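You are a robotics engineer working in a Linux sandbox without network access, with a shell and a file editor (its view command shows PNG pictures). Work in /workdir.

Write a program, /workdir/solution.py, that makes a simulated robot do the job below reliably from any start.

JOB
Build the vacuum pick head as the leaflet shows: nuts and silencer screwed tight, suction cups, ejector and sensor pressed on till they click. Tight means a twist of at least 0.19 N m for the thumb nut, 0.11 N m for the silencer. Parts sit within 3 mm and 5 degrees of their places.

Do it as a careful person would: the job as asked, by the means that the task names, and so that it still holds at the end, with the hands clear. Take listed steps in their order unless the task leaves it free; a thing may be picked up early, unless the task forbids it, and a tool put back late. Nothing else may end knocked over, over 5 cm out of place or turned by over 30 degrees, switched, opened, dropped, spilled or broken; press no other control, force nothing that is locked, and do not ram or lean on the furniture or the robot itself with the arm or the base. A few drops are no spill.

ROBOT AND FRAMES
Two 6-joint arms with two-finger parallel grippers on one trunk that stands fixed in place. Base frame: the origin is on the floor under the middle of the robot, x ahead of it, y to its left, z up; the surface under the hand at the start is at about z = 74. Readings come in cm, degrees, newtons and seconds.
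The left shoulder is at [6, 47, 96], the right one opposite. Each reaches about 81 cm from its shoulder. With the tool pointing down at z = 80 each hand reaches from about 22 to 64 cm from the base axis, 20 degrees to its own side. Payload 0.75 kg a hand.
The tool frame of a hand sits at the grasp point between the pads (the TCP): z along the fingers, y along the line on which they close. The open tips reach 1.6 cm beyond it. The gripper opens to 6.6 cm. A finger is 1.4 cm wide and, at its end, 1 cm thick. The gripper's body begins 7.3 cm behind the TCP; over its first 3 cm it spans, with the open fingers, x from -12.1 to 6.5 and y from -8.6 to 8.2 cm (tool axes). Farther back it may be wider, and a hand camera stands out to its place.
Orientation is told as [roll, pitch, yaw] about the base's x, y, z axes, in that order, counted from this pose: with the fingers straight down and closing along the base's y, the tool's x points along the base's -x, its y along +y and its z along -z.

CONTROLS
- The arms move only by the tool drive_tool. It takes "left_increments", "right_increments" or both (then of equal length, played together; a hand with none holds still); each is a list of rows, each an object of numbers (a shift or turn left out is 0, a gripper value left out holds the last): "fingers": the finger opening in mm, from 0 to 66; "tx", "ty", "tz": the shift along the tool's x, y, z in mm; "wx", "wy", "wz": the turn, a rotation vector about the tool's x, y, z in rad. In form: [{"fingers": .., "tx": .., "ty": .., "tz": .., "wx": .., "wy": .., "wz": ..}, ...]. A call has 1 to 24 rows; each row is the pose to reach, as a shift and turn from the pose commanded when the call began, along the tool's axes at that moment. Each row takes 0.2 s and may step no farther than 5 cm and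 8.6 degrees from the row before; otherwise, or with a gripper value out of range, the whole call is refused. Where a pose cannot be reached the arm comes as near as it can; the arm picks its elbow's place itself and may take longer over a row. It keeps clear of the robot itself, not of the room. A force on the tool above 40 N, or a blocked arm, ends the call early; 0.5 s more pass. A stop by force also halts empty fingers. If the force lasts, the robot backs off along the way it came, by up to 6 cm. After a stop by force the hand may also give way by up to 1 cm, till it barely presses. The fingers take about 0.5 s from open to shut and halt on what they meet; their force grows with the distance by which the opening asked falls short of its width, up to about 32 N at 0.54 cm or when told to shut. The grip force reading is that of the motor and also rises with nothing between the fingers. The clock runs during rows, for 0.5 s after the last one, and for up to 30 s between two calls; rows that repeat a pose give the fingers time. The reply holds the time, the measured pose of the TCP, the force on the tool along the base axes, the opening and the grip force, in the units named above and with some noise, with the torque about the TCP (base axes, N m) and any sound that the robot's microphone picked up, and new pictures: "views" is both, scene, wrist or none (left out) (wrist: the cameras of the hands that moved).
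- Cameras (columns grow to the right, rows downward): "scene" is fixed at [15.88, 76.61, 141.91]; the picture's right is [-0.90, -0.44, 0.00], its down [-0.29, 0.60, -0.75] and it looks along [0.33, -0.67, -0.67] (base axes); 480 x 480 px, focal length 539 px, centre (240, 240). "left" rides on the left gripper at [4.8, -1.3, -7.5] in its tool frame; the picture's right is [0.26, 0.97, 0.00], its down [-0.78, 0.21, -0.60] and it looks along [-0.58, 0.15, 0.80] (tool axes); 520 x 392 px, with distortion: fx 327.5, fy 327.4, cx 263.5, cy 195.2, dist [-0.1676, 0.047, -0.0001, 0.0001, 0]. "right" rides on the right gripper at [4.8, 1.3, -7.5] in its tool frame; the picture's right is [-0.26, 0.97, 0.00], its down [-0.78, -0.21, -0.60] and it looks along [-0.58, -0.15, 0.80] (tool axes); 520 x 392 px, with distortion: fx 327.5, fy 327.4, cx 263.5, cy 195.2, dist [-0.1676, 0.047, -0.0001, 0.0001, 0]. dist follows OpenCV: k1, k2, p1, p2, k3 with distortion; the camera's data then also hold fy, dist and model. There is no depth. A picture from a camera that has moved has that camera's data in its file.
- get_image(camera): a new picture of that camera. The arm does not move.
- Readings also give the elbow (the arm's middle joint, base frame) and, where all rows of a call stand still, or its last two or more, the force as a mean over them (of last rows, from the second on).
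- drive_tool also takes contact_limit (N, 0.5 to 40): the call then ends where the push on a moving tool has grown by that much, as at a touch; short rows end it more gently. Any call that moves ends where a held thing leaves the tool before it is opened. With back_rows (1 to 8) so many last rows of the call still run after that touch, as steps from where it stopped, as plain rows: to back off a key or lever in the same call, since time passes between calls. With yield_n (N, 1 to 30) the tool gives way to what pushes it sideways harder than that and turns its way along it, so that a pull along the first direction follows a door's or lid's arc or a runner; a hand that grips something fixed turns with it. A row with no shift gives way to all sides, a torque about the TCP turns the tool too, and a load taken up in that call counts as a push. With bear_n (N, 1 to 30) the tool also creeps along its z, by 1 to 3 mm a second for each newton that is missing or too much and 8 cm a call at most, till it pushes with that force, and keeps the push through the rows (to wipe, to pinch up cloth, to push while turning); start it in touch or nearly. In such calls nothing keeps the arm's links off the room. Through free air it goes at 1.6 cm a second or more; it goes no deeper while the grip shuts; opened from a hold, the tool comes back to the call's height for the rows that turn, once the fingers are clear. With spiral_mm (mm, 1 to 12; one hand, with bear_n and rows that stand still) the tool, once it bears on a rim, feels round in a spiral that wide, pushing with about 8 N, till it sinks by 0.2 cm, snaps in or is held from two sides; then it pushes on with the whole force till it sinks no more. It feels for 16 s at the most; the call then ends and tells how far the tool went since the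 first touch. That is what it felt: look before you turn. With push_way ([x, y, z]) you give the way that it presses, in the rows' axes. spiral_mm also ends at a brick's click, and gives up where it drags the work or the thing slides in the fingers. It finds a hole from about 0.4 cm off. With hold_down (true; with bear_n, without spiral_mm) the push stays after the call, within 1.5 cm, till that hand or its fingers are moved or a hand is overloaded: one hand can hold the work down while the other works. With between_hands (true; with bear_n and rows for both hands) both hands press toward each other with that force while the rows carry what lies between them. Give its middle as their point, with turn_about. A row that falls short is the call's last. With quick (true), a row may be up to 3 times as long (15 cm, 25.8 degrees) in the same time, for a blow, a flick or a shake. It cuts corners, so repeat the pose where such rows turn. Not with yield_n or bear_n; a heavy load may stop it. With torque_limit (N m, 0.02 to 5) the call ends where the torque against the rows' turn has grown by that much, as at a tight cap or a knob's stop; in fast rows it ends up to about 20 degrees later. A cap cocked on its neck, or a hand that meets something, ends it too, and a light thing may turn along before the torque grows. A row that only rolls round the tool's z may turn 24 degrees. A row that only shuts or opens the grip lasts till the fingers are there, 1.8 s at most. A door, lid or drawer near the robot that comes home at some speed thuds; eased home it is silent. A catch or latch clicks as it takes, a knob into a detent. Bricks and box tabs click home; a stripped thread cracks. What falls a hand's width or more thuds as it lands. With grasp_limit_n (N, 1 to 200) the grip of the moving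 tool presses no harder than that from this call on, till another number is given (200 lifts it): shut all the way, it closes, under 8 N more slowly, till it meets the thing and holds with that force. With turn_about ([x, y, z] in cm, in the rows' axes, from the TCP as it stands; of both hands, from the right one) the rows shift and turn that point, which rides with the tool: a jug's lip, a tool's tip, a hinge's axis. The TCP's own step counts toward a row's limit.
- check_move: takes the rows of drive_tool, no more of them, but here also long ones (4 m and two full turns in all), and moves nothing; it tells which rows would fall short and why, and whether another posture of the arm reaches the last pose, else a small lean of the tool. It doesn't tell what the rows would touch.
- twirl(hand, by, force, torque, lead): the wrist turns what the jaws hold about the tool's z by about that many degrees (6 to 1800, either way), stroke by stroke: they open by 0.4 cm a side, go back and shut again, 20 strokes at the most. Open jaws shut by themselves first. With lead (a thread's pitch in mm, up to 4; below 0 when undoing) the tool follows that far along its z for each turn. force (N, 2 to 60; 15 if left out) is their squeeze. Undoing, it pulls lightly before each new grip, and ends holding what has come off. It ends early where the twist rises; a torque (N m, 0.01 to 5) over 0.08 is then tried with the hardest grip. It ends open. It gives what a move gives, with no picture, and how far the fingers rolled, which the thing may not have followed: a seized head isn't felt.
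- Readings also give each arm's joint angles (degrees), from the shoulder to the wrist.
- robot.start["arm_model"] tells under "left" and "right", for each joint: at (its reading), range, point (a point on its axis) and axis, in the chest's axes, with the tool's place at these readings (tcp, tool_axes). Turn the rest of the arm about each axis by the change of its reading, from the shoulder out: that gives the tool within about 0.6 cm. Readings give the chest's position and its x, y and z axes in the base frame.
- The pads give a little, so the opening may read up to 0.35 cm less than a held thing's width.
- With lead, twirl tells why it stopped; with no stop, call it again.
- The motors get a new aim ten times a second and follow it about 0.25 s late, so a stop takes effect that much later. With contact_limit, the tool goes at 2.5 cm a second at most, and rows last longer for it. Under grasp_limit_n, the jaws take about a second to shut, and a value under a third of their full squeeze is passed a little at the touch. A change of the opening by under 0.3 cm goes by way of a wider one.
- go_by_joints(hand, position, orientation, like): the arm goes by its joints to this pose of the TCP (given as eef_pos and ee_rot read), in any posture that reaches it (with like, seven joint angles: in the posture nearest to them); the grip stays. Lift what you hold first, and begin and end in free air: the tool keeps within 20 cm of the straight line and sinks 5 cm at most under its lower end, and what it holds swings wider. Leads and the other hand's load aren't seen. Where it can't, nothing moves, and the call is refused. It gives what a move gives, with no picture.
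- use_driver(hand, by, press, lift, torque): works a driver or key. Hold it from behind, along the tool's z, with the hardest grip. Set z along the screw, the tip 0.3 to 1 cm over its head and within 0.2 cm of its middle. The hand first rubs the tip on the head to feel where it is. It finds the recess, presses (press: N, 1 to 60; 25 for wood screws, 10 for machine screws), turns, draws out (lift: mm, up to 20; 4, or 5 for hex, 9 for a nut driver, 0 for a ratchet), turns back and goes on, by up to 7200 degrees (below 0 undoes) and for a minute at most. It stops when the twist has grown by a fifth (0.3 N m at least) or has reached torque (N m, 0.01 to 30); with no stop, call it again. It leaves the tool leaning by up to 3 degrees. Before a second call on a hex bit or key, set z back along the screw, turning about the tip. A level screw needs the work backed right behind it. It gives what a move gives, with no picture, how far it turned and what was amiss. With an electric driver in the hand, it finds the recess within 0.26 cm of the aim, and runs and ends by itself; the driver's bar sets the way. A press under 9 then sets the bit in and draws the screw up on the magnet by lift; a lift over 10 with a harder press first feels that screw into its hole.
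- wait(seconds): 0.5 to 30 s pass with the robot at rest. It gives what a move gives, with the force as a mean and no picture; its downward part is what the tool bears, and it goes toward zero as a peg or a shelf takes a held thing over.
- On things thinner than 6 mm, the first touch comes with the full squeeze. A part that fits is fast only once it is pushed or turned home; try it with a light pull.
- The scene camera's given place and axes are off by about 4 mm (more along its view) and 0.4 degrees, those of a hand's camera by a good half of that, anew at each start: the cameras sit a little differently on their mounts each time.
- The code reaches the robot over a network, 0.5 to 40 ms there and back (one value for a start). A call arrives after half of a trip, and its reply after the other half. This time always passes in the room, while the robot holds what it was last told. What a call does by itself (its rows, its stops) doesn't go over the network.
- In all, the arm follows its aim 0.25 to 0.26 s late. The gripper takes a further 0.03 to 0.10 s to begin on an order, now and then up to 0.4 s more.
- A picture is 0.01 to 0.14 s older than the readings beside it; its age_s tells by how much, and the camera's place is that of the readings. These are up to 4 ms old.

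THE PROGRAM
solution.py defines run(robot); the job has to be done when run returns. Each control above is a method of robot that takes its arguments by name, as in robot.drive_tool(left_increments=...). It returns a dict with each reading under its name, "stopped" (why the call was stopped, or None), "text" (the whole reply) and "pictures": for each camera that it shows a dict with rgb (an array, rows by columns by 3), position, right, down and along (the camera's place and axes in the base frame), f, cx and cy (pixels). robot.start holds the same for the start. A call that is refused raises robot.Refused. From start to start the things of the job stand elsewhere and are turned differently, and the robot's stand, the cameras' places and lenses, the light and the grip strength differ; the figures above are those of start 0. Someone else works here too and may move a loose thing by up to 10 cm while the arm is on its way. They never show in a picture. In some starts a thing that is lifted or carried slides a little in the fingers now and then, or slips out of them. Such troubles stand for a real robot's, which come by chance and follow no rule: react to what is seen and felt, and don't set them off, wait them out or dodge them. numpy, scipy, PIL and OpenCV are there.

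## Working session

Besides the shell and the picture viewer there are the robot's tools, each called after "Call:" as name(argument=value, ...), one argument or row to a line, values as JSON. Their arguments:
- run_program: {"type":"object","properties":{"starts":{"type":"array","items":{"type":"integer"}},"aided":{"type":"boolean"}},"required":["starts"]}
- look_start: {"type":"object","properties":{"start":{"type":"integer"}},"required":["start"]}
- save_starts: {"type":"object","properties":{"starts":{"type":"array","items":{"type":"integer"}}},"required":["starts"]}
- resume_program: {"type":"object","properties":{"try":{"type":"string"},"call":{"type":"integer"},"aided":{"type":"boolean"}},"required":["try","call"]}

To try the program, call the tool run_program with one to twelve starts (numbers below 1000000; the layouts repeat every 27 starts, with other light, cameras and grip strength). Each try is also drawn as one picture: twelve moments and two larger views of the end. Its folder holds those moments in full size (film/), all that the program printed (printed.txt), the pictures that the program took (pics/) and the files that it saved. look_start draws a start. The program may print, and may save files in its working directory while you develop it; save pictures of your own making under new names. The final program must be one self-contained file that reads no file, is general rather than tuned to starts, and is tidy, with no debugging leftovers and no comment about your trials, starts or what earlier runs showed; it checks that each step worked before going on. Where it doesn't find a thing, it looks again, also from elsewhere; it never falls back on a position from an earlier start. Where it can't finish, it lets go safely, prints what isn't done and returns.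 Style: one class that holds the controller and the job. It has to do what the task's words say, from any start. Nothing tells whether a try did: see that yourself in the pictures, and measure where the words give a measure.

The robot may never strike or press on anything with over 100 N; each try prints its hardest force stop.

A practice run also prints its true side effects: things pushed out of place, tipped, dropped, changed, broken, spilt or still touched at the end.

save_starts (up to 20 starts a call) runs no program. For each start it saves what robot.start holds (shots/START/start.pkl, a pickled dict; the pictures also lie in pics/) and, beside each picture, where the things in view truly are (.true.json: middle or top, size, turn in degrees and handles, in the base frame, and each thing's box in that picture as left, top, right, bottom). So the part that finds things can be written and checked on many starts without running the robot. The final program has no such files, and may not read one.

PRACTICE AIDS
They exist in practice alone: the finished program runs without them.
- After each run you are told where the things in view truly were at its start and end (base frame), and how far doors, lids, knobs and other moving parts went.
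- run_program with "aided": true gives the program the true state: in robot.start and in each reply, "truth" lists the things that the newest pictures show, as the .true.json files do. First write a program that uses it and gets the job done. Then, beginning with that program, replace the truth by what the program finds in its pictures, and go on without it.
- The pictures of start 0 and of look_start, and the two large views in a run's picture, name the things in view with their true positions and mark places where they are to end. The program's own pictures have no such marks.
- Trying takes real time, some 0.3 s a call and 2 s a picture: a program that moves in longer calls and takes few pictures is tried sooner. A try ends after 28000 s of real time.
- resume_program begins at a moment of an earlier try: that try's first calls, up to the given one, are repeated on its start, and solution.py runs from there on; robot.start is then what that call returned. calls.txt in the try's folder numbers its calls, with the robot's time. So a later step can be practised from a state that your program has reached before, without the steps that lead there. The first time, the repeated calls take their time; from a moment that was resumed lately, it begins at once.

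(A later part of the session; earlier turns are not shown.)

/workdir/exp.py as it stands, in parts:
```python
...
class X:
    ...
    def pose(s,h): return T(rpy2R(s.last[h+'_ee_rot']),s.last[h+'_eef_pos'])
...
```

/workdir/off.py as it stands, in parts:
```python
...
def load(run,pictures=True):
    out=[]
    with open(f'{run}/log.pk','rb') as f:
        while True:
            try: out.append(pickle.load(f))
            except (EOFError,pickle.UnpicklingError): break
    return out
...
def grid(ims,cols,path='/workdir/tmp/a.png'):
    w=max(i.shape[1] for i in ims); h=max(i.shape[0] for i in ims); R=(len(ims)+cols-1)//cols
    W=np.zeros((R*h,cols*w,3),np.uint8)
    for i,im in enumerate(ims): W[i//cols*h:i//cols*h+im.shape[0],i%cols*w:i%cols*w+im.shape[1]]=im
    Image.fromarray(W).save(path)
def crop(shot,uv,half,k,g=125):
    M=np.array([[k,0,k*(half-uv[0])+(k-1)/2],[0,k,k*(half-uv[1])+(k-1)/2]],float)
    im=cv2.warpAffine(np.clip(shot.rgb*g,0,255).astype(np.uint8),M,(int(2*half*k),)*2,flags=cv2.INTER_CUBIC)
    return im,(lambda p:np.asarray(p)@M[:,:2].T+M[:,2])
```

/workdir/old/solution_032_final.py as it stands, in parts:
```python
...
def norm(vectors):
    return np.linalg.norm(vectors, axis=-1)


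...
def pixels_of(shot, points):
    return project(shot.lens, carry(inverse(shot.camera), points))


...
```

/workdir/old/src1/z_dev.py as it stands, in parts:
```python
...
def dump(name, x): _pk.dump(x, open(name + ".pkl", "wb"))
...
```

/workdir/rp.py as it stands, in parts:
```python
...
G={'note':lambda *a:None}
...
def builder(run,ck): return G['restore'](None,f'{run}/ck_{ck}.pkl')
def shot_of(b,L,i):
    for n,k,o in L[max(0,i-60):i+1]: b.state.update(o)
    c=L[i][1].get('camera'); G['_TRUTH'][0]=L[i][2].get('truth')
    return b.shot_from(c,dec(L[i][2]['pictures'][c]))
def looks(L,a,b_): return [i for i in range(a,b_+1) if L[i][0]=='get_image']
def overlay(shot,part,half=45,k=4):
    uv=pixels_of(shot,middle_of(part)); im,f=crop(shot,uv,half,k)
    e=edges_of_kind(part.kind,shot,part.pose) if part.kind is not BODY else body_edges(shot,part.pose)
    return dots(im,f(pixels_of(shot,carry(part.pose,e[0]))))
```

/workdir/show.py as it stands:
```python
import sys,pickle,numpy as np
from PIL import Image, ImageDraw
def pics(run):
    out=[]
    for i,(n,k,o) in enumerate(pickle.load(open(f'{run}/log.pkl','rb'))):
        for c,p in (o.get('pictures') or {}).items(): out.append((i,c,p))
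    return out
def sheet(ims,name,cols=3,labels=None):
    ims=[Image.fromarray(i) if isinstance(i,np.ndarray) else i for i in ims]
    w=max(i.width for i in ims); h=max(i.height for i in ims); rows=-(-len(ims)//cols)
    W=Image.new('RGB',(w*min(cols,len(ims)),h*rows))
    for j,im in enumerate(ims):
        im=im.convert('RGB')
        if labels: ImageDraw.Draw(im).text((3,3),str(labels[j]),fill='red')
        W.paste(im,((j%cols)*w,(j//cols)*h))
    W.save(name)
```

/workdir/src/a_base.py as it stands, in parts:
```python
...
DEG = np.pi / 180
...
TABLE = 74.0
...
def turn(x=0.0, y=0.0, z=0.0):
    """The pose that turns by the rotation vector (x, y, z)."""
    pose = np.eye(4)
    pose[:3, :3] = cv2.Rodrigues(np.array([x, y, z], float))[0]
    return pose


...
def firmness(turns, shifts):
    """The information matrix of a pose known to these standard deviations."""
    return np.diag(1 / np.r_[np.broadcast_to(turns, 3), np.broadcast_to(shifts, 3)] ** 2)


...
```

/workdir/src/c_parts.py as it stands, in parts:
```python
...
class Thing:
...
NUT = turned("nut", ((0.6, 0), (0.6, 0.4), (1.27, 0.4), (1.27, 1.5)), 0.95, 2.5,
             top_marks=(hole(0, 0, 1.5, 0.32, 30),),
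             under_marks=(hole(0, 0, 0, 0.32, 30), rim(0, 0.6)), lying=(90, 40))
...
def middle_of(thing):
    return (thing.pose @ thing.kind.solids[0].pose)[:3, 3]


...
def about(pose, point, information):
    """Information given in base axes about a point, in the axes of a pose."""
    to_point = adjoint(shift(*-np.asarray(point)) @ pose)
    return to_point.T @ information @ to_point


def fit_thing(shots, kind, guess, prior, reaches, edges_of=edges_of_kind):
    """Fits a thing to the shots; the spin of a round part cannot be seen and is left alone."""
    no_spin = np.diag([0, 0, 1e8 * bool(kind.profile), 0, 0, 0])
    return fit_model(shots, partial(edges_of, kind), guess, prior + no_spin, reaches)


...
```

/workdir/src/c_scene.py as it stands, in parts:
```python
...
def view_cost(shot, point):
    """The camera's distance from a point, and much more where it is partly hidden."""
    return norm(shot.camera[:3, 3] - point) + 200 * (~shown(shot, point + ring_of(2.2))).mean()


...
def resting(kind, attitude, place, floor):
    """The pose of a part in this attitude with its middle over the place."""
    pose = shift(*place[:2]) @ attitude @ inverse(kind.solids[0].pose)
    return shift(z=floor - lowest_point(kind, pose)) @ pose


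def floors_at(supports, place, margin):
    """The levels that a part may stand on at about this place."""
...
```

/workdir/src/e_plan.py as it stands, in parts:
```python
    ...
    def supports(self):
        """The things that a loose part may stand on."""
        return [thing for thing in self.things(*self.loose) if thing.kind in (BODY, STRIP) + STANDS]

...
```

```bash
cd /workdir; cat src/b_vision.py src/z_dev.py src/x_drop.py rp.py off.py
```

```text
# ---------------------------------------------------------------------------- pictures

BRIGHTER = np.array([0.58, 0.58, 0.58])
BLUER = np.array([-0.8, 0.0, 0.6])
ANY_STEP = np.zeros(3)


@dataclass
class Shot:
    """A picture with the table's grey scaled to 1, and the state of the arm that took it."""
    rgb: np.ndarray
    lens: tuple
    camera: np.ndarray
    hidden: np.ndarray
    hand: str = None
    joints: np.ndarray = None
    reading: np.ndarray = None
    gap: float = 0.0


@dataclass
class Fit:
    """A model's pose, what the edges tell of it, and what share and number of them match."""
    pose: np.ndarray
    information: np.ndarray
    share: float = 0.0
    count: int = 0


def project(lens, points):
    """Pixels of points given in the camera's axes; far off the picture for those out of view."""
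    fx, fy, cx, cy, k1, k2 = lens
    plane = points[..., :2] / np.maximum(points[..., 2:], 0.2)
    square = np.minimum((plane ** 2).sum(-1, keepdims=True), 2.0)
    return plane * (1 + k1 * square + k2 * square ** 2) * (fx, fy) + (cx, cy)


def sight_lines(lens, pixels):
    fx, fy, cx, cy, k1, k2 = lens
    plane = bent = (np.asarray(pixels, float) - (cx, cy)) / (fx, fy)
    for _ in range(10):
        square = (plane ** 2).sum(-1, keepdims=True)
        plane = bent / (1 + k1 * square + k2 * square ** 2)
    return np.concatenate([plane, np.ones_like(plane[..., :1])], -1)


def pixels_of(shot, points):
    return project(shot.lens, carry(inverse(shot.camera), points))


def on_level(shot, pixels, z):
    """Where the lines of sight through these pixels meet the level z."""
    lines = sight_lines(shot.lens, pixels) @ shot.camera[:3, :3].T
    eye = shot.camera[:3, 3]
    return eye + lines * (z - eye[2]) / np.minimum(lines[..., 2:], -1e-3)


def sample(image, pixels, outside=0.0):
    """The image's values at an (n, m, 2) array of pixels."""
    return cv2.remap(image, pixels.astype(np.float32), None, cv2.INTER_LINEAR,
                     borderMode=cv2.BORDER_CONSTANT, borderValue=(outside,) * 3)


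def shown(shot, points):
    """Which points lie within the picture and are not hidden in it."""
    return sample(shot.hidden, pixels_of(shot, points)[None], 1)[0] == 0


def paint_hull(mask, pixels):
    corners = np.clip(pixels * 8, -2e4, 2e4).astype(np.int32)
    cv2.fillConvexPoly(mask, cv2.convexHull(corners), 1, shift=3)


def grown(mask, pixels):
    return cv2.dilate(mask, np.ones((2 * pixels + 1,) * 2, np.uint8))


def top_view(shot, low, high, z, step):
    """The picture redrawn as a map of the level z, indexed [x, y], and where it is known."""
    x, y = np.meshgrid(np.arange(low[0], high[0], step), np.arange(low[1], high[1], step),
                       indexing="ij")
    pixels = pixels_of(shot, np.stack([x, y, np.full_like(x, z)], -1))
    return sample(shot.rgb, pixels), sample(shot.hidden, pixels, 1) == 0


def trace_edges(shot, seen, tangents, steps, reach):
    """Looks for the picture's edge across each model edge, within reach pixels.

    Going to the left of its tangent, as seen by the camera, an edge must show the given step in
    colour. Returns the pixels found, the normals, which were in view and which were found.
    """
    pixels = project(shot.lens, seen)
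    along = unit(project(shot.lens, seen + 0.01 * tangents) - pixels)
    normals = np.c_[along[:, 1], -along[:, 0]]
    pitch = max(0.5, reach / 12)
    offsets = np.arange(-round(reach / pitch) - 3, round(reach / pitch) + 4) * pitch
    track = pixels[:, None] + offsets[:, None] * normals[:, None]
    colours = sum(sample(shot.rgb, track + side * along[:, None]) for side in (-1, 0, 1)) / 3
    covered = sample(shot.hidden, track, 1) > 0
    change = colours[:, 4:] - colours[:, :-4]
    strength = norm(change)
    wrong = np.einsum("nsc,nc->ns", change, steps) < 0.15 * strength * norm(steps)[:, None]
    tints = steps - steps.mean(1, keepdims=True)
    tinted = np.einsum("nsc,nc->ns", colours / (colours.mean(2, keepdims=True) + 0.1), tints)
    wrong &= tinted[:, 4:] - tinted[:, :-4] < 0.03
    middle = strength[:, 1:-1]
    peak = (middle >= strength[:, :-2]) & (middle > strength[:, 2:]) & (middle > 0.035)
    peak &= ~(wrong[:, 1:-1] | covered[:, 1:-5] | covered[:, 5:-1])
    merit = peak * np.sqrt(middle) * np.exp(-0.7 * (offsets[3:-3] / reach) ** 2)
    best, rows = merit.argmax(1), np.arange(len(seen))
    before, at, after = (strength[rows, best + i] for i in range(3))
    fine = 0.5 * (before - after) / np.minimum(before - 2 * at + after, -1e-9)
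    found = pixels + (offsets[best + 3] + pitch * fine)[:, None] * normals
    centre = len(offsets) // 2
    in_view = ~covered[:, centre - 2:centre + 3].any(1) & (seen[:, 2] > 1)
    return found, normals, in_view, in_view & peak[rows, best]


def match_edges(shot, edges_of, pose, reach):
    """Model points with a picture edge near them, those edges, and how many points are in view."""
    local = inverse(shot.camera) @ pose
    points, tangents, steps = edges_of(shot, pose)
    if not len(points):
        return points, points[:, :2], points[:, :2], 0
    found, normals, in_view, good = trace_edges(
        shot, carry(local, points), tangents @ local[:3, :3].T, steps, reach)
    return points[good], found[good], normals[good], in_view.sum()


def fit_model(shots, edges_of, guess, prior, reaches):
    """Moves a model till its edges lie on those of the pictures.

    edges_of(shot, pose) gives the points, tangents and colour steps of the edges that a shot
    would show; prior is the information that ties the pose to the guess.
    """
    fit = Fit(guess, np.zeros((6, 6)))
    for reach in reaches:
        matches = [match_edges(shot, edges_of, fit.pose, reach) for shot in shots]
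        scale = max(0.4, reach / 4)
        for _ in range(3):
            fit.information, counts = np.zeros((6, 6)), []
            pull = -prior @ vector_of(inverse(guess) @ fit.pose)
            for shot, (points, found, normals, _) in zip(shots, matches):
                local = inverse(shot.camera) @ fit.pose
                seen = carry(local, points)
                pixels = project(shot.lens, seen)
                misses = ((found - pixels) * normals).sum(1)
                nudged = project(shot.lens, seen + 1e-3 * local[:3, :3].T[:, None])
                slopes = ((nudged - pixels) * normals).sum(2).T / 1e-3
                slopes = np.c_[np.cross(points, slopes), slopes]
                weights = 1 / (scale ** 2 + misses ** 2)
                fit.information += slopes.T @ (slopes * weights[:, None])
                pull += slopes.T @ (weights * misses)
                allowed = 0.45 + 0.2 * reach + 0.025 * shot.lens[0] / norm(seen)
                counts.append(int((np.abs(misses) < allowed).sum()))
            fit.pose = fit.pose @ motion(np.linalg.solve(fit.information + prior, pull))
        fit.count = sum(counts)
        fit.share = np.mean([count / max(match[3], 20) for count, match in zip(counts, matches)])
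    return fit


def line_edge(start, end, step, spacing=0.5):
    start, end = np.asarray(start, float), np.asarray(end, float)
    count = max(2, int(norm(end - start) / spacing))
    points = start + (end - start) * (np.arange(count)[:, None] + 1) / (count + 1)
    return points, np.tile(unit(end - start), (count, 1)), np.tile(step, (count, 1))


def ring_of(radius, count=8):
    """Points on a level circle about the origin."""
    angles = np.arange(count) * 2 * np.pi / count
    return radius * np.c_[np.cos(angles), np.sin(angles), np.zeros(count)]


def circle_edge(centre, radius, step, count=20):
    """A level circle; step is the change of colour into it, seen from above."""
    spokes = ring_of(1.0, count)
    return np.add(centre, radius * spokes), np.cross(UP, spokes), np.tile(step, (count, 1))


def rectangle_edges(low, high, z, step, spacing=0.5):
    corners = [(low[0], low[1], z), (high[0], low[1], z), (high[0], high[1], z),
               (low[0], high[1], z)]
    return [line_edge(corners[i - 1], corners[i], step, spacing) for i in range(4)]


def joined(edges):
    return tuple(np.concatenate(column) for column in zip(*edges))


def chosen(edges, which):
    return tuple(column[which] for column in edges)



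# ============================================================================ development only
import pickle as _pk, time as _time, os as _os, traceback as _tb
cv2.setNumThreads(1)
_N = [0]; _TRUTH = [None]
_TXT = open("notes.txt", "w")
np.set_printoptions(linewidth=300, suppress=True, precision=2)
def note(*a):
    print(f"[{_N[0]}]", *(round(float(x), 2) if isinstance(x, (float, np.floating)) else x for x in a), file=_TXT, flush=True)
class _Recorder:
    def __init__(s, robot):
        s._r = robot; s.start = robot.start; s.Refused = robot.Refused; s.keep("start", {}, robot.start)
    def keep(s, n, k, o):
        o = dict(o)
        if o.get("truth") is not None and o.get("pictures"): _TRUTH[0] = o["truth"]
        if o.get("pictures"):
            o["pictures"] = {c: {**p, "rgb": cv2.imencode(".png", p["rgb"], [cv2.IMWRITE_PNG_COMPRESSION, 1])[1]} for c, p in o["pictures"].items()}
        with open("log.pk", "ab") as f: _pk.dump((n, k, o), f)
    def __getattr__(s, n):
        def f(**k):
            o = getattr(s._r, n)(**k); _N[0] += 1; s.keep(n, k, o)
            if o.get("stopped") and "torque grew" not in o["stopped"]: note("STOP", n, o["stopped"][:150])
            if "out of reach" in o["text"]: note("REACH", [l[-90:] for l in o["text"].splitlines() if "out of reach" in l])
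            h = [l for l in o["text"].splitlines() if "heard" in l and "snap" not in l]
            if h: note("SOUND", h)
            return o
        return f
_NAME = {'stem': 'brass stem', 'cup': 'suction cup', 'nut': 'thumb nut', 'ejector': 'ejector cartridge', 'sensor': 'vacuum sensor', 'strip': 'retaining strip', 'body': 'pick head body', 'leaflet': 'pick head leaflet'}
def _true(name, p):
    return min([t for t in _TRUTH[0] or [] if t["name"] == _NAME.get(name, name)], key=lambda t: norm(np.subtract(t["centre"], p)), default=None)
def report(b, things=None):
    out = []
    for t in (b.fixtures + b.loose if things is None else things):
        m = middle_of(t); tilt = angle_between(t.pose[:3, 2], UP) / DEG
        out.append("%s(%.0f,%.0f,%.1f%s m%.2f)" % (t.kind.name[:3], m[0], m[1], t.pose[2, 3] - TABLE, " t%.0f" % tilt if tilt > 2 else "", t.merit))
    return " ".join(out)
def describe(part, move):
    T = grasps_of(part.kind)[0][move.grasp, move.spin]; W = part.pose @ T
    return "%s cost %.1f lean %.0f/%.0f grip %s -> %s" % (move.hand, move.cost, np.degrees(np.arccos(-T[2, 2])), np.degrees(np.arccos(np.clip(-W[2, 2], -1, 1))), T[:3, 3], "seat" if move.rest is None else "%s %.1f" % (move.rest[:3, 3], move.rest[2, 2]))
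def truth_in_tool(b, hand, part):
    pose = b.tool(hand) @ part.pose if isinstance(part, Load) else part.pose
    m = middle_of(Thing(part.kind, pose)); t = _true(part.kind.name, m)
    return "" if t is None else "true-est %s tilt %s/%.0f" % (t["centre"] - m, t["tilt"], angle_between(pose[:3, 2], UP) / DEG)
_BIAS = [np.zeros(3)]
def mark_bias(b, seat):
    """true minus estimated place of the load's foot, relative to the seat, at the last picture"""
    _BIAS[0] = np.zeros(3) * np.nan
    pose = b.tool(b.load.hand) @ b.load.pose; m = middle_of(Thing(seat.kind, pose))
    t = _true(seat.kind.name, m); B = _true("body", (0, 0, 0))
    if t is None or B is None: return
    true_seat = (flat_pose(*B["centre"][:2], B["yaw"] * DEG) @ seat.pose)[:3, 3]
    _BIAS[0] = (t["centre"] - m) - (true_seat - (b.body @ seat.pose)[:3, 3])
def true_miss(b, seat):
    return "TRUE %s" % ((b.tool(b.load.hand) @ b.load.pose)[:3, 3] - (b.body @ seat.pose)[:3, 3] + _BIAS[0] - seat.travel * UP)
def truth_on_body(b, part, fresh=False):
    if not fresh: return ""
    t = _true(part.kind.name, middle_of(part)); B = _true("body", (0, 0, 0))
    if t is None or B is None: return ""
    return "true %s tilt %s yaw %.0f" % (carry(inverse(flat_pose(*B["centre"][:2], B["yaw"] * DEG)), t["centre"]), t["tilt"], (t["yaw"] - B["yaw"]) % 360)
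_KINDS = {k: v for k, v in globals().items() if isinstance(v, Kind)}
def _plain(x):
    if isinstance(x, Kind): return {"__kind": [k for k, v in _KINDS.items() if v is x][0]}
    if isinstance(x, Seat): return {"__seat": SEATS.index(x)}
    if hasattr(x, "__dataclass_fields__"): return {"__cls": type(x).__name__, **{k: _plain(v) for k, v in x.__dict__.items()}}
    if type(x) is dict: return {k: _plain(v) for k, v in x.items() if k not in ("pictures",)}
    if type(x) in (list, tuple): return type(x)(_plain(v) for v in x)
    return x
def _rich(x):
    if type(x) is dict:
        if "__kind" in x: return _KINDS[x["__kind"]]
        if "__seat" in x: return SEATS[x["__seat"]]
        d = {k: _rich(v) for k, v in x.items() if k != "__cls"}
        if "__cls" in x:
            o = object.__new__(globals()[x["__cls"]]); o.__dict__.update(d); return o
        return d
    if type(x) in (list, tuple): return type(x)(_rich(v) for v in x)
    return x
def checkpoint(b, name):
    _pk.dump(_plain({k: v for k, v in b.__dict__.items() if k != "robot"}), open(f"ck_{name}.pkl", "wb")); note("CK", name, "clock", b.state["clock"], "cpu %.0f" % _time.process_time())
def restore(robot, path):
    b = object.__new__(PickHeadBuilder); b.__dict__.update(_rich(_pk.load(open(path, "rb")))); b.robot = robot
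    return b
_run = run
def run(robot):
    t = _time.time()
    try: _run(_Recorder(robot))
    except Exception:
        note(_tb.format_exc()); print(_tb.format_exc()[-400:])
    note("real %.0f s, cpu %.0f s" % (_time.time() - t, _time.process_time()))

# ---- practice only: lets a carried part fall now and then, to try the recovery
import zlib
_drop = {"left": 3, "armed": False}
_lift, _drive, _init = PickHeadBuilder.lift, PickHeadBuilder.drive, PickHeadBuilder.__init__
def _new_init(self, robot):
    _drop["rng"] = np.random.default_rng(zlib.crc32(robot.start["pictures"]["scene"]["rgb"].tobytes()))
    _init(self, robot)
def _new_lift(self, part, move):
    _drop["armed"] = False
    _lift(self, part, move)
    chance = {"stem": 0.13, "cup": 0.15, "nut": 0.2}.get(part.kind.name, 0.3)
    _drop["armed"] = _drop["left"] > 0 and _drop["rng"].random() < chance
def _new_drive(self, hand, aims, fingers=None, **options):
    if _drop["armed"] and self.holds(hand) and len(aims) > 3:
        _drop["armed"] = False; _drop["left"] -= 1
        k = int(_drop["rng"].integers(0, len(aims)))
        if k: _drive(self, hand, aims[:k], fingers, **options)
        note("DROP", self.load.kind.name, (self.tool(hand) @ self.load.pose)[:3, 3], k, len(aims), "on body", carry(inverse(self.body), self.tool(hand)[:3, 3]))
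        self.call("drive_tool", **{hand + "_increments": [{"fingers": 10 * self.load.width + 6}] + [{"tx": 0}] * 3 + [{"fingers": 0}] + [{"tx": 0}] * 3})
        return _drive(self, hand, [self.aim[hand]], fingers, **options)
    return _drive(self, hand, aims, fingers, **options)
PickHeadBuilder.lift, PickHeadBuilder.drive, PickHeadBuilder.__init__ = _new_lift, _new_drive, _new_init
"""replay helpers for whole-job runs"""
from off import *
G={'note':lambda *a:None}
src=source('a_base','b_vision','c_parts','c_scene','d_ctrl','e_plan','f_job')
dev=source('z_dev'); dev=dev[dev.index('_NAME ='):dev.index('_run = run')]
exec(src+'\nimport pickle as _pk, time as _time\n_TRUTH=[None]\n'+dev,G); globals().update({k:v for k,v in G.items() if not k.startswith('__') and k not in('run','load','sheet')})
def builder(run,ck): return G['restore'](None,f'{run}/ck_{ck}.pkl')
def shot_of(b,L,i):
    for n,k,o in L[max(0,i-60):i+1]: b.state.update(o)
    c=L[i][1].get('camera'); G['_TRUTH'][0]=L[i][2].get('truth')
    return b.shot_from(c,dec(L[i][2]['pictures'][c]))
def looks(L,a,b_): return [i for i in range(a,b_+1) if L[i][0]=='get_image']
def overlay(shot,part,half=45,k=4):
    uv=pixels_of(shot,middle_of(part)); im,f=crop(shot,uv,half,k)
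    e=edges_of_kind(part.kind,shot,part.pose) if part.kind is not BODY else body_edges(shot,part.pose)
    return dots(im,f(pixels_of(shot,carry(part.pose,e[0]))))
"""offline helpers: replay of logged runs"""
import os; os.environ['OMP_NUM_THREADS']='1'; os.environ['OPENBLAS_NUM_THREADS']='1'
import pickle, glob, sys, time, json
import numpy as np, cv2
from PIL import Image, ImageDraw
from show import sheet
np.set_printoptions(linewidth=200,suppress=True,precision=2)
def source(*parts): return ''.join(open(f'/workdir/src/{p}.py').read() for p in parts)
def load(run,pictures=True):
    out=[]
    with open(f'{run}/log.pk','rb') as f:
        while True:
            try: out.append(pickle.load(f))
            except (EOFError,pickle.UnpicklingError): break
    return out
def dec(p): return {**p,'rgb':cv2.imdecode(p['rgb'],1)} if p['rgb'].ndim<3 else p
class Fake:
    class Refused(Exception): pass
    def __init__(s,start): s.start={**start,'pictures':{c:dec(p) for c,p in start['pictures'].items()}}
def view(shot,k=1,g=125): return cv2.resize(np.clip(shot.rgb*g,0,255).astype(np.uint8),None,fx=k,fy=k,interpolation=cv2.INTER_CUBIC)
def dots(im,uv,k=1,col=(255,0,0),r=0):
    for q in np.reshape(uv,(-1,2)):
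        if np.all(np.abs(q)<3000): cv2.circle(im,tuple(np.round((q+.5)*k-.5).astype(int).tolist()),r,col,-1)
    return im
def replay(G,run,ck='cal'):
    """builder with the checkpoint's calibration, and the run's log"""
    L=load(run); B=G['PickHeadBuilder']; B.init_job=getattr(B,'init_job',lambda s:None)
    b=B(Fake(L[0][2])); d=pickle.load(open(f'{run}/ck_{ck}.pkl','rb'))
    for k in ('offsets','mount','body','grey'): setattr(b,k,d[k])
    return b,L
def shot_at(b,L,i):
    for n,k,o in L[:i+1]: b.state.update(o)
    c=L[i][1].get('camera') or list(L[i][2]['pictures'])[0]
    return b.shot_from(c,dec(L[i][2]['pictures'][c]))
def grid(ims,cols,path='/workdir/tmp/a.png'):
    w=max(i.shape[1] for i in ims); h=max(i.shape[0] for i in ims); R=(len(ims)+cols-1)//cols
    W=np.zeros((R*h,cols*w,3),np.uint8)
    for i,im in enumerate(ims): W[i//cols*h:i//cols*h+im.shape[0],i%cols*w:i%cols*w+im.shape[1]]=im
    Image.fromarray(W).save(path)
def crop(shot,uv,half,k,g=125):
    M=np.array([[k,0,k*(half-uv[0])+(k-1)/2],[0,k,k*(half-uv[1])+(k-1)/2]],float)
    im=cv2.warpAffine(np.clip(shot.rgb*g,0,255).astype(np.uint8),M,(int(2*half*k),)*2,flags=cv2.INTER_CUBIC)
    return im,(lambda p:np.asarray(p)@M[:,:2].T+M[:,2])
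```

```bash
cd /workdir; python3 - <<'E'
import json,glob,numpy as np
calls=[l.split() for l in open('runs/032_start227/calls.txt')]
img=[(int(c[0]),float(c[1])) for c in calls if c[3]=='get_image']
fs=sorted(glob.glob('runs/032_start227/pics/*.json'))[3:]
print(len(img),len(fs), fs[:3])
out=[]
for (n,t),f in zip(img,fs):
    d=json.load(open(f)); p=d['position']
    out.append('%d %.0fs %s(%.0f,%.0f,%.0f)'%(n,t,f.split('_')[-1][0],*p))
print(' | '.join(out[26:]))
E
```

```text
202 202 ['runs/032_start227/pics/001_scene.json', 'runs/032_start227/pics/005_left.json', 'runs/032_start227/pics/008_left.json']
67 154s l(41,10,99) | 69 161s l(19,47,112) | 71 163s l(19,27,112) | 73 165s l(19,7,113) | 75 167s l(34,7,106) | 77 169s l(42,19,106) | 79 171s l(44,43,106) | 82 174s r(18,-47,112) | 84 176s r(18,-27,113) | 86 179s r(19,-7,112) | 88 181s r(34,-6,106) | 90 182s r(42,-19,106) | 92 185s r(44,-43,106) | 95 219s l(47,34,95) | 97 222s l(60,39,92) | 99 233s l(54,26,91) | 104 237s l(54,27,85) | 106 238s l(54,27,85) | 109 243s l(32,4,91) | 124 260s l(21,10,96) | 126 263s l(20,20,95) | 128 266s l(21,40,96) | 130 275s l(30,35,90) | 134 278s l(29,35,84) | 136 280s l(29,35,84) | 139 285s l(32,0,91) | 152 300s l(31,8,92) | 155 309s r(49,-15,93) | 157 312s r(42,-4,96) | 159 322s r(49,-11,88) | 162 325s r(50,-10,84) | 164 326s r(50,-10,84) | 167 331s r(29,-13,90) | 182 347s r(20,-19,96) | 185 354s l(35,14,97) | 187 357s l(43,3,91) | 189 368s l(36,11,86) | 192 371s l(39,11,82) | 194 372s l(39,11,82) | 197 378s l(32,-6,89) | 223 409s l(23,-2,94) | 226 417s r(27,-21,104) | 228 422s r(15,-44,102) | 230 425s r(27,-42,89) | 233 428s r(27,-43,84) | 235 429s r(27,-43,84) | 238 433s r(34,-11,94) | 256 454s r(19,-21,97) | 258 457s r(26,-1,99) | 260 463s r(49,-24,94) | 263 470s r(19,-41,112) | 265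 472s r(19,-22,113) | 267 474s r(20,-2,113) | 269 476s r(34,-0,106) | 271 478s r(43,-13,106) | 273 480s r(45,-37,106) | 276 484s l(19,41,112) | 278 486s l(20,21,113) | 280 488s l(20,2,113) | 282 490s l(35,0,106) | 284 492s l(43,13,106) | 286 494s l(45,37,106) | 289 522s r(18,-47,105) | 291 524s r(38,-47,102) | 293 528s r(27,-42,89) | 296 530s r(27,-43,84) | 298 532s r(27,-43,84) | 301 536s r(34,-11,94) | 320 558s r(22,-15,95) | 323 566s l(40,7,94) | 325 569s l(48,15,91) | 327 576s l(44,9,88) | 332 584s l(20,49,112) | 334 586s l(20,30,112) | 336 588s l(21,10,113) | 338 590s l(36,10,106) | 340 592s l(42,22,106) | 342 594s l(44,46,106) | 345 598s r(20,-49,112) | 347 600s r(20,-30,112) | 349 602s r(21,-10,112) | 351 604s r(36,-10,105) | 353 606s r(42,-22,106) | 355 608s r(44,-47,105) | 358 632s l(48,12,92) | 360 636s l(59,19,94) | 363 650s l(59,9,89) | 366 652s l(60,7,85) | 368 654s l(60,7,85) | 372 662s l(33,19,89) | 381 672s l(29,29,93) | 383 675s l(40,26,90) | 385 680s l(30,23,89) | 388 683s l(30,22,84) | 390 684s l(30,22,84) | 393 688s l(32,8,92) | 402 700s l(38,1,87) | 408 714s l(38,1,88) | 415 726s l(38,2,87) | 420 736s l(38,2,87) | 425 746s l(38,2,87) | 431 758s l(38,2,88) | 436 768s l(38,2,88) | 443 778s l(31,5,88) | 458 793s l(24,10,95) | 461 800s r(51,-32,95) | 463 802s r(50,-21,91) | 465 808s r(55,-25,89) | 468 810s r(55,-25,84) | 470 812s r(55,-25,84) | 473 816s r(30,-21,92) | 482 828s r(40,-19,87) | 488 842s r(40,-19,87) | 493 854s r(39,-19,87) | 498 865s r(39,-19,87) | 503 878s r(39,-19,88) | 510 891s r(40,-19,87) | 516 903s r(39,-19,87) | 521 914s r(39,-19,87) | 526 922s r(33,-24,88) | 548 944s r(19,-25,99) | 550 947s r(51,-34,92) | 552 950s r(58,-22,96) | 554 953s r(58,-33,90) | 560 958s r(57,-33,85) | 562 960s r(58,-33,85) | 565 965s r(37,-9,91) | 574 977s r(46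,-7,88) | 580 989s r(46,-7,87) | 588 1004s r(46,-7,87) | 593 1016s r(46,-7,87) | 598 1021s r(41,-12,87) | 607 1030s r(41,-21,94) | 609 1033s r(27,-51,95) | 611 1036s r(27,-36,96) | 613 1038s r(31,-43,90) | 617 1041s r(31,-44,85) | 619 1042s r(31,-44,85) | 622 1048s r(38,-5,91) | 637 1066s r(32,-15,95) | 639 1068s r(43,-26,91) | 641 1071s r(53,-37,96) | 643 1076s r(47,-25,90) | 647 1079s r(47,-24,85) | 649 1080s r(47,-24,85) | 652 1084s r(36,-11,91) | 662 1096s r(20,-11,95) | 665 1103s l(47,14,93) | 667 1106s l(49,28,93) | 669 1108s l(50,22,88) | 672 1110s l(50,21,84) | 674 1112s l(50,21,84) | 677 1116s l(32,6,94) | 690 1130s l(21,14,98) | 692 1134s l(39,39,92) | 694 1136s l(48,29,93) | 696 1139s l(42,40,88) | 699 1142s l(42,40,84) | 701 1143s l(42,40,84) | 704 1148s l(32,1,94) | 714 1160s l(18,5,102) | 716 1163s l(23,17,92) | 718 1165s l(36,22,93) | 722 1176s r(26,5,87) | 726 1179s r(27,6,83) | 728 1180s r(27,6,83) | 731 1185s r(30,-14,93) | 741 1196s r(21,-21,100) | 744 1201s l(43,38,92) | 746 1204s l(46,27,91) | 748 1208s l(59,27,85) | 752 1211s l(58,29,81) | 754 1212s l(58,29,81) | 758 1221s l(30,-7,91) | 770 1234s l(21,-3,99) | 773 1243s r(37,-27,110)
```

```bash
cd /workdir; python3 - <<'E'
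from off import *
calls=[l.split() for l in open('runs/032_start227/calls.txt')]
img=[int(c[0]) for c in calls if c[3]=='get_image']
fs=sorted(glob.glob('runs/032_start227/pics/*.png'))[3:]
m=dict(zip(img,fs))
ims=[np.array(Image.open(m[i]).convert('RGB').resize((416,314))) for i in (230,235,238,256,258,289,298,301,320)]
grid(ims,3)
print([ (c[0],c[1]) for c in calls[232:258]])
E
```

```text
[('233', '427.7'), ('234', '428.6'), ('235', '428.6'), ('236', '430.0'), ('237', '433.4'), ('238', '433.4'), ('239', '434.6'), ('240', '435.5'), ('241', '436.5'), ('242', '437.6'), ('243', '438.8'), ('244', '440.0'), ('245', '441.1'), ('246', '442.3'), ('247', '443.4'), ('248', '444.6'), ('249', '445.7'), ('250', '446.9'), ('251', '448.1'), ('252', '448.8'), ('253', '449.9'), ('254', '451.7'), ('255', '453.8'), ('256', '453.9'), ('257', '456.8'), ('258', '456.8')]
```

View /workdir/tmp/a.png

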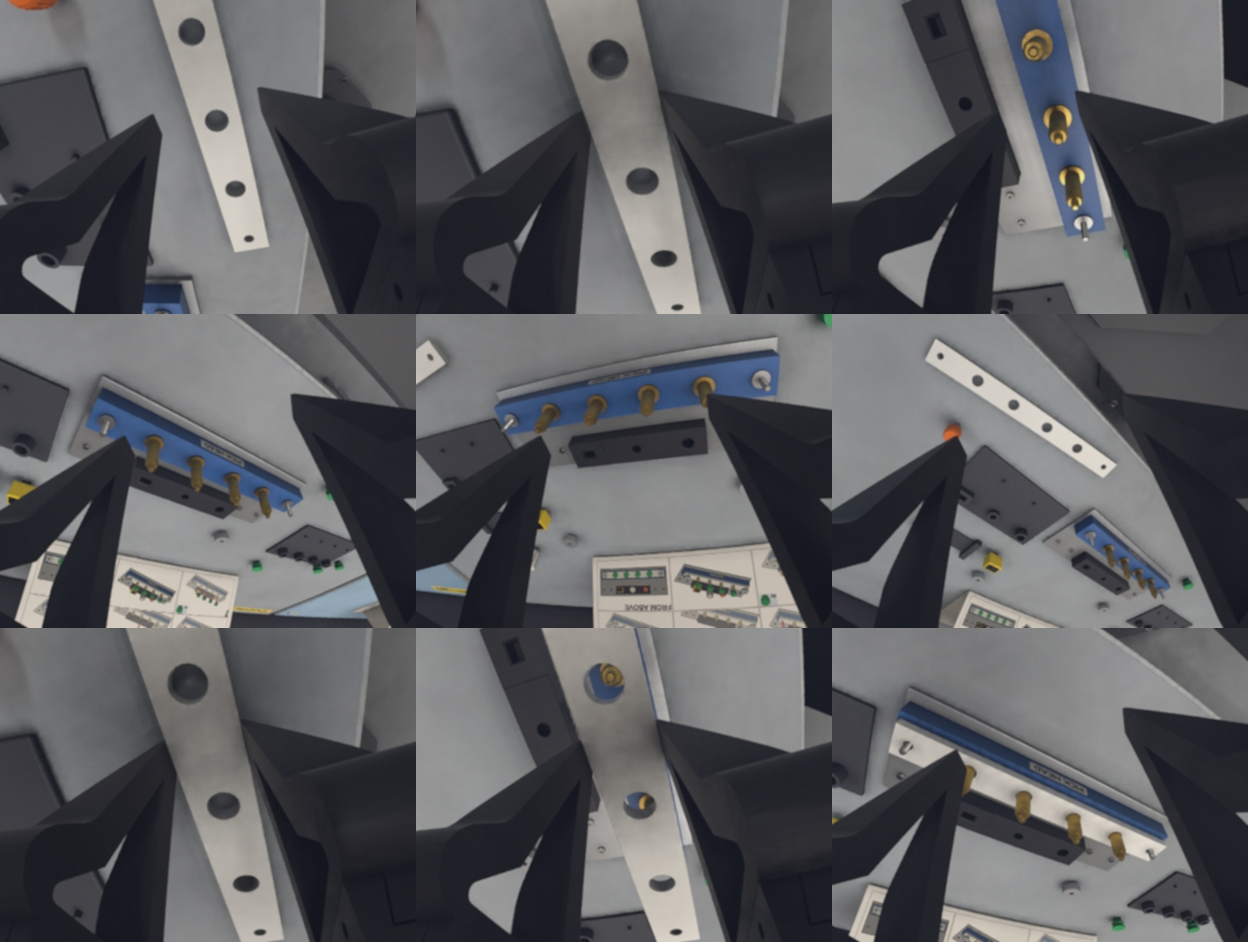

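```bash
cd /workdir; cat > solution.py <<'E'
def run(robot):
    print(robot.start["text"][:900]); print(robot.start["stopped"])
E
awk '$1>=228 && $1<=237 || $1>=293 && $1<=300' runs/032_start227/calls.txt
```

```text
228 421.8 s get_image
229 424.8 s drive_tool
230 424.8 s get_image
231 426.1 s drive_tool
232 427.6 s drive_tool
233 427.7 s get_image
234 428.6 s drive_tool
235 428.6 s get_image
236 430.0 s drive_tool
237 433.4 s drive_tool
293 527.8 s get_image
294 529.0 s drive_tool
295 530.4 s drive_tool
296 530.4 s get_image
297 531.6 s drive_tool
298 531.7 s get_image
299 533.1 s drive_tool
300 536.4 s drive_tool
```

Call:
resume_program(
  try="runs/032_start227",
  call=234,
  aided=true,
)

```text
start 227: the program ran to its end; ended at 427 s after 0 calls; force stops 1, the hardest at 44 N; side effects: ph strip is still touched; picture: runs/033_start227/film.png
truly, at the start (base frame, cm): pick head body middle [37.9, -7.0, 76.4], turned -91.0 degrees; brass stem middle [55.4, -5.5, 76.6], turned 28.0 degrees; brass stem middle [58.7, 26.1, 76.6], turned -170.0 degrees; brass stem middle [46.7, 11.8, 76.6], turned -175.0 degrees; brass stem middle [26.1, 29.5, 76.6], turned 153.0 degrees; retaining strip middle [28.3, -38.9, 74.4], turned -82.0 degrees; thumb nut middle [49.6, 5.2, 74.7], turned 159.0 degrees; thumb nut middle [59.2, -23.4, 74.7], turned 52.0 degrees; silencer middle [62.4, -32.7, 76.2], turned -129.0 degrees; ejector cartridge middle [35.5, -44.7, 75.6], turned 156.0 degrees; vacuum sensor middle [51.9, -25.3, 75.6], turned 92.0 degrees; suction cup middle [48.2, 39.6, 74.9], turned -14.0 degrees; suction cup middle [50.6, 33.6, 75.5], turned -5.0 degrees; suction cup middle [55.8, 19.3, 74.9], turned -102.0 degrees; suction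 cup middle [31.1, 11.9, 74.9], turned -128.0 degrees; fitting stand middle [40.5, -32.0, 75.0], turned -90.0 degrees
truly, at the end (base frame, cm): pick head body middle [37.9, -7.0, 76.4], turned -91.0 degrees; brass stem middle [35.0, -9.4, 78.0], turned 27.0 degrees; brass stem middle [35.2, 0.6, 78.0], turned 150.0 degrees; brass stem middle [34.8, -14.3, 78.0], turned 109.0 degrees; brass stem middle [35.1, -4.4, 78.0], turned -134.0 degrees; retaining strip middle [27.7, -39.0, 74.4], turned -82.0 degrees; thumb nut middle [49.6, 5.2, 74.7], turned 159.0 degrees; thumb nut middle [59.2, -23.4, 74.7], turned 52.0 degrees; silencer middle [62.4, -32.7, 76.2], turned -129.0 degrees; vacuum sensor middle [51.9, -25.3, 75.6], turned 92.0 degrees; suction cup middle [48.2, 39.6, 74.9], turned -14.0 degrees; suction cup middle [50.6, 33.6, 75.5], turned -5.0 degrees; suction cup middle [55.8, 19.3, 74.9], turned -102.0 degrees; suction cup middle [31.1, 11.9, 74.9], turned -128.0 degrees; fitting stand middle [40.5, -32.0, 75.0], turned -90.0 degrees; strip rest middle [53.5, -34.5, 74.6], turned -90.0 degrees
clock: 427.4
left_eef_pos: [29.69, 46.22, 100.05]
left_ee_rot: [-3.6, 0.6, 0.8]
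left_contact_force: [-2.0, 0.3, -0.9]
left_mean force: [2.75, -0.1, -0.48]
left_ft_torque: [-0.04, -0.17, 0.03]
left_finger_gap: 6.6
left_finger_force: 0.0
left_joint angles: [-1.2, -21.5, 0.0, 123.2, 3.6, 79.0, -1.1]
left_elbow: [0.77, 46.96, 125.93]
right_eef_pos: [27.25, -38.92, 75.65]
right_ee_rot: [0.9, 6.9, 95.3]
right_contact_force: [3.4, -0.6, 7.9]
right_mean force: [-6.63, 1.2, 17.79]
right_ft_torque: [0.2, -0.57, 0.08]
right_finger_gap: 3.78
right_finger_force: 1.2
right_joint angles: [26.2, 14.5, 0.0, 144.9, -14.9, 24.6, -55.3]
right_elbow: [17.82, -41.17, 123.74]
right joints allow a turn about the tool's z of: [230.0, -90.0]
chest position: [-0.04, 0.01, 95.98]
chest axes: [[1.0, 0.0, 0.0004], [0.0, 1.0, -0.0003], [-0.0004, 0.0003, 1.0]]
stops so far: 1, the hardest at 44 N
stopped in row 1 (righ
stopped in row 1 (right hand): the force on the tool passed its limit at 44 N (the readings are from after the stop); the commanded pose is now the measured one
```

```bash
cd /workdir; cp old/solution_032_final.py solution.py
cat > t45.py <<'E'
from rp import *
ims=[]
for run,calls in (('runs/031_start165',(370,390)),('runs/031_start171',(403,420)),('runs/031_start184',(508,526))):
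    L=load(run); b=builder(run,'4')
    for i in looks(L,*calls):
        s=shot_of(b,L,i); 
        ts=[t for t in G['_TRUTH'][0] if t['name']=='thumb nut']
        ts=[t for t in ts if t['tilt']>90]
        if not ts: continue
        t=ts[0]; uv=pixels_of(s,np.array(t['centre'])); d=norm(s.camera[:3,3]-t['centre'])
        print(run,i,t['centre'],t['tilt'],round(d,1))
        ims.append(crop(s,uv,2.4*327/d,100/(2.4*327/d))[0])
grid(ims,6)
E
python3 t45.py; grep -a -E "inspect nut" runs/031_start1{65,71,84}/notes.txt | cut -c1-170 | head -30
```

```text
runs/031_start165 371 [45.1, 12.2, 74.7] 180 58.0
runs/031_start165 374 [45.1, 12.2, 74.7] 180 21.4
runs/031_start165 376 [45.1, 12.2, 74.7] 180 20.8
runs/031_start165 378 [45.1, 12.2, 74.7] 180 14.3
runs/031_start165 384 [45.1, 12.2, 74.7] 180 9.7
runs/031_start165 386 [45.2, 12.2, 74.8] 180 9.7
runs/031_start165 389 [45.0, 5.0, 83.2] 180 9.7
runs/031_start171 404 [55.5, -23.7, 75.1] 162 68.5
runs/031_start171 407 [55.5, -23.7, 75.1] 162 22.4
runs/031_start171 409 [55.5, -23.7, 75.1] 162 20.9
runs/031_start171 411 [55.5, -23.7, 75.1] 162 15.0
runs/031_start171 417 [55.5, -23.7, 75.1] 162 10.3
runs/031_start171 419 [55.5, -23.7, 75.1] 162 10.2
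runs/031_start184 513 [36.1, -9.3, 74.7] 180 21.5
runs/031_start184 515 [36.1, -9.3, 74.7] 180 18.1
runs/031_start184 517 [36.1, -9.3, 74.7] 180 14.7
runs/031_start184 522 [36.1, -9.3, 74.7] 180 10.3
runs/031_start184 524 [36.1, -9.2, 74.8] 180 10.2
runs/031_start165/notes.txt:[242] inspect nut [ 43.31 -28.89  75.33] nut(43,-29,0.7 m0.93)
runs/031_start165/notes.txt:[333] inspect nut [53.7   4.34 74.89] eje(57,-7,0.1 m0.99) cup(54,-0,0.1 m0.99) cup(59,11,0.2 m0.95) nut(54,4,0.2 m0.88)
runs/031_start165/notes.txt:[376] inspect nut [45.53 11.97 74.56] nut(45,12,-0.1 m0.71) cup(49,20,1.3 t89 m0.84)
runs/031_start165/notes.txt:[605] inspect nut [ 42.2  -64.88  75.03] 
runs/031_start165/notes.txt:[635] inspect nut [ 32.51 -64.56  75.03] 
runs/031_start165/notes.txt:[668] inspect nut [ 27.59 -64.47  75.08] 
runs/031_start165/notes.txt:[699] inspect nut [41.11 39.55 75.47] 
runs/031_start165/notes.txt:[728] inspect nut [ 32.92 -64.54  75.02] 
runs/031_start165/notes.txt:[761] inspect nut [ 28.11 -64.48  75.05] 
runs/031_start171/notes.txt:[92] inspect nut [ 51.37 -19.    74.63] sen(53,-28,0.0 m0.92) nut(51,-19,0.1 m0.86)
runs/031_start171/notes.txt:[283] inspect nut [29.61 -0.06 74.71] nut(30,-0,0.1 m0.90)
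runs/031_start171/notes.txt:[366] inspect nut [ 30.75 -21.84  74.74] eje(33,-27,-0.0 m0.99) nut(31,-22,-0.0 m0.92)
runs/031_start171/notes.txt:[409] inspect nut [ 55.06 -23.61  74.66] sen(53,-28,0.0 m0.92) nut(55,-23,0.1 m0.65)
runs/031_start171/notes.txt:[582] inspect nut [70.56 -0.85 74.74] cup(62,2,0.1 m1.00)
runs/031_start171/notes.txt:[612] inspect nut [69.84  4.41 74.74] cup(62,2,0.1 m1.00)
runs/031_start184/notes.txt:[318] inspect nut [ 33.83 -13.47  74.74] cup(39,-10,0.0 m1.00) nut(34,-13,0.1 m0.93)
runs/031_start184/notes.txt:[339] inspect nut [27.99 -4.14 74.75] cup(39,-10,0.0 m0.98) nut(28,-4,0.1 m0.95)
runs/031_start184/notes.txt:[383] inspect nut [28.51  1.62 74.74] nut(28,2,0.0 m0.93)
runs/031_start184/notes.txt:[474] inspect nut [ 27.51 -19.13  74.74] cup(39,-10,0.1 m0.97) nut(28,-19,0.0 m0.92)
runs/031_start184/notes.txt:[515] inspect nut [36.16 -8.9  74.73] cup(39,-10,-0.0 m0.99) nut(36,-9,-0.1 m0.66)
runs/031_start184/notes.txt:[812] inspect nut [ 32.83 -63.91  75.  ] 
runs/031_start184/notes.txt:[842] inspect nut [ 27.66 -63.99  75.04] 
runs/031_start184/notes.txt:[898] inspect nut [ 33.12 -64.01  75.01] 
```

View /workdir/tmp/a.png

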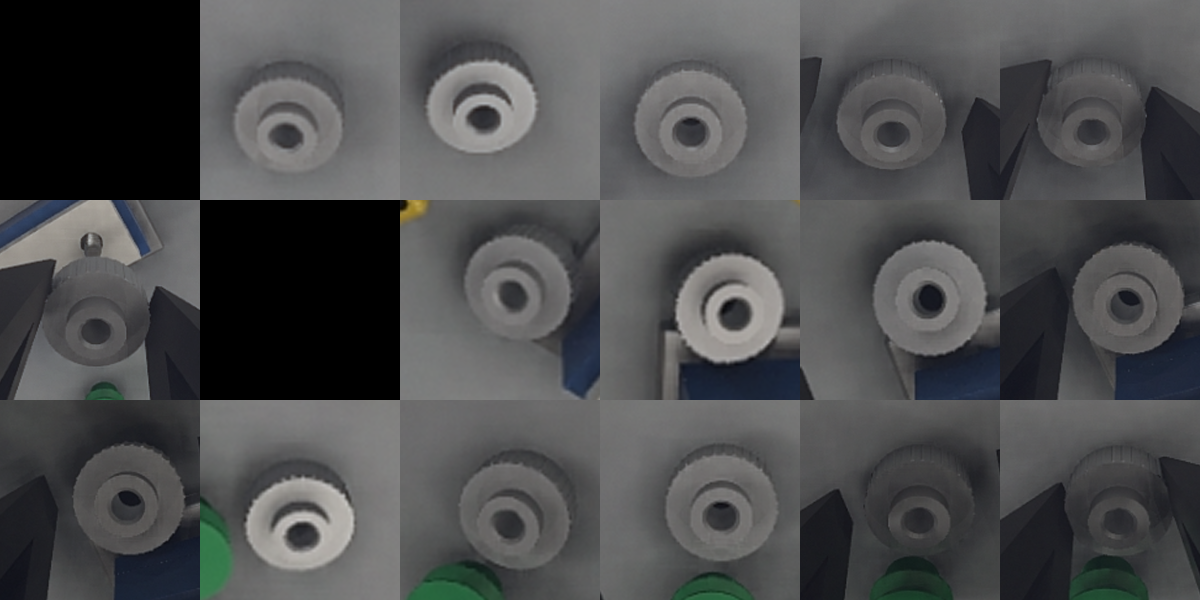

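```bash
cd /workdir; cat > t46.py <<'E'
from rp import *
import re
def fits(shots,kind,c,sup):
    out=[]
    for att in (np.eye(4),turn(np.pi)):
        best=None
        for floor in floors_at(sup,c,1.5):
            g=resting(kind,att,c,floor)
            prior=firmness((.2*DEG,.2*DEG,20*DEG),(1,1,.05))
            f=fit_thing(shots,kind,g,about(g,middle_of(Thing(kind,g)),prior),(8,5,3,2))
            if best is None or f.share>best.share: best=f
        out.append(best)
    return out
cases=[]
for run in sorted(glob.glob('runs/031_start*')):
    ns=[int(m) for m in re.findall(r'\[(\d+)\] inspect nut .*nut\(',open(run+'/notes.txt',errors='ignore').read())]
    if not ns: continue
    L=load(run); b=builder(run,'3')
    for n in ns:
        sh=[shot_of(b,L,i) for i in looks(L,n-4,n)[-2:]]
        ts=[t for t in G['_TRUTH'][0] if t['name']=='thumb nut']
        if not ts: continue
        t=min(ts,key=lambda t:view_cost(sh[-1],np.array(t['centre'])))
        cases.append((run[-3:],n,sh,np.array(t['centre']),t['tilt'],G['_plain'](b.supports()) if 0 else b.supports()))
pickle.dump([(r,n,[G['_plain'](s) for s in sh],c,t) for r,n,sh,c,t,sup in cases],open('tmp/nuts.pkl','wb'))
ims=[]
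for r,n,sh,c,t,sup in cases:
    u,v=fits(sh,NUT,c,sup)
    print(r,n,c,t,'up %.2f %d  inv %.2f %d'%(u.share,u.count,v.share,v.count), (v.pose[2,3]-TABLE).round(2))
    if t>150: ims+=[overlay(s,Thing(NUT,v.pose),30,5) for s in sh]
grid(ims,4)
E
python3 t46.py
```

```text
162 235 [ 29.1 -34.9  74.7] 0 up 0.85 171  inv 0.55 132 1.51
162 270 [ 49.7 -18.2  74.7] 0 up 0.88 176  inv 0.53 126 1.52
162 367 [ 24.2 -37.   74.7] 0 up 0.89 179  inv 0.53 127 1.5
162 388 [29.6 -0.1 74.7] 0 up 0.91 182  inv 0.52 125 1.56
164 438 [ 66.7 -25.   74.7] 0 up 0.84 168  inv 0.27 64 1.54
164 465 [30.3 -5.8 74.7] 0 up 0.85 170  inv 0.51 122 1.57
164 562 [ 44.1 -34.6  74.7] 0 up 0.85 171  inv 0.55 133 1.55
165 242 [ 43.3 -28.6  75.3] 0 up 0.95 190  inv 0.46 110 2.26
165 333 [53.3  4.7 74.7] 0 up 0.86 173  inv 0.33 78 1.52
165 376 [45.1 12.2 74.7] 180 up 0.49 99  inv 0.65 157 1.39
166 70 [ 28.2 -17.9  74.7] 0 up 0.92 184  inv 0.42 101 2.23
166 318 [ 52.1 -22.1  74.7] 0 up 0.39 78  inv 0.27 64 1.48
168 227 [ 42.8 -39.4  75.3] 0 up 0.32 65  inv 0.21 52 1.98
168 248 [30.3  2.6 74.7] 0 up 0.91 182  inv 0.43 102 1.42
168 333 [ 74.9 -30.8  74.7] 0 up 0.19 38  inv 0.22 52 1.46
168 358 [ 30.4 -23.5  74.7] 0 up 0.92 184  inv 0.45 109 1.4
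171 92 [ 52.  -19.2  74.7] 0 up 0.32 63  inv 0.39 93 2.19
171 283 [30.3 -0.3 74.7] 0 up 0.43 86  inv 0.32 76 1.55
171 366 [ 31.3 -22.   74.7] 0 up 0.92 183  inv 0.47 113 1.58
171 409 [ 55.5 -23.7  75.1] 162 up 0.63 126  inv 0.55 132 1.35
172 250 [ 40.2 -19.4  75.3] 0 up 0.23 46  inv 0.27 64 2.12
172 272 [27.7 -4.5 74.7] 0 up 0.89 179  inv 0.38 92 1.51
172 378 [ 30.2 -10.9  74.7] 0 up 0.34 69  inv 0.45 108 1.34
172 423 [33.2 -8.3 74.7] 0 up 0.38 76  inv 0.42 102 1.41
184 318 [ 33.6 -13.8  74.7] 0 up 0.84 168  inv 0.36 87 1.53
184 339 [27.8 -4.4 74.7] 0 up 0.95 189  inv 0.58 139 1.57
184 383 [28.4  1.3 74.7] 0 up 0.93 186  inv 0.57 138 1.54
184 474 [ 27.2 -19.4  74.7] 0 up 0.92 183  inv 0.47 114 1.58
184 515 [36.1 -9.3 74.7] 180 up 0.52 106  inv 0.52 126 1.55
187 377 [ 27.5 -21.5  74.7] 0 up 0.90 180  inv 0.61 146 1.63
187 421 [ 27.5 -21.8  74.7] 0 up 0.91 182  inv 0.55 132 1.55
187 498 [ 39.9 -24.4  75.3] 0 up 0.96 192  inv 0.55 131 2.23
187 533 [ 41.5 -33.1  75.3] 0 up 0.97 195  inv 0.63 151 2.48
187 554 [28.1  6.1 74.7] 0 up 0.90 182  inv 0.62 151 1.58
```

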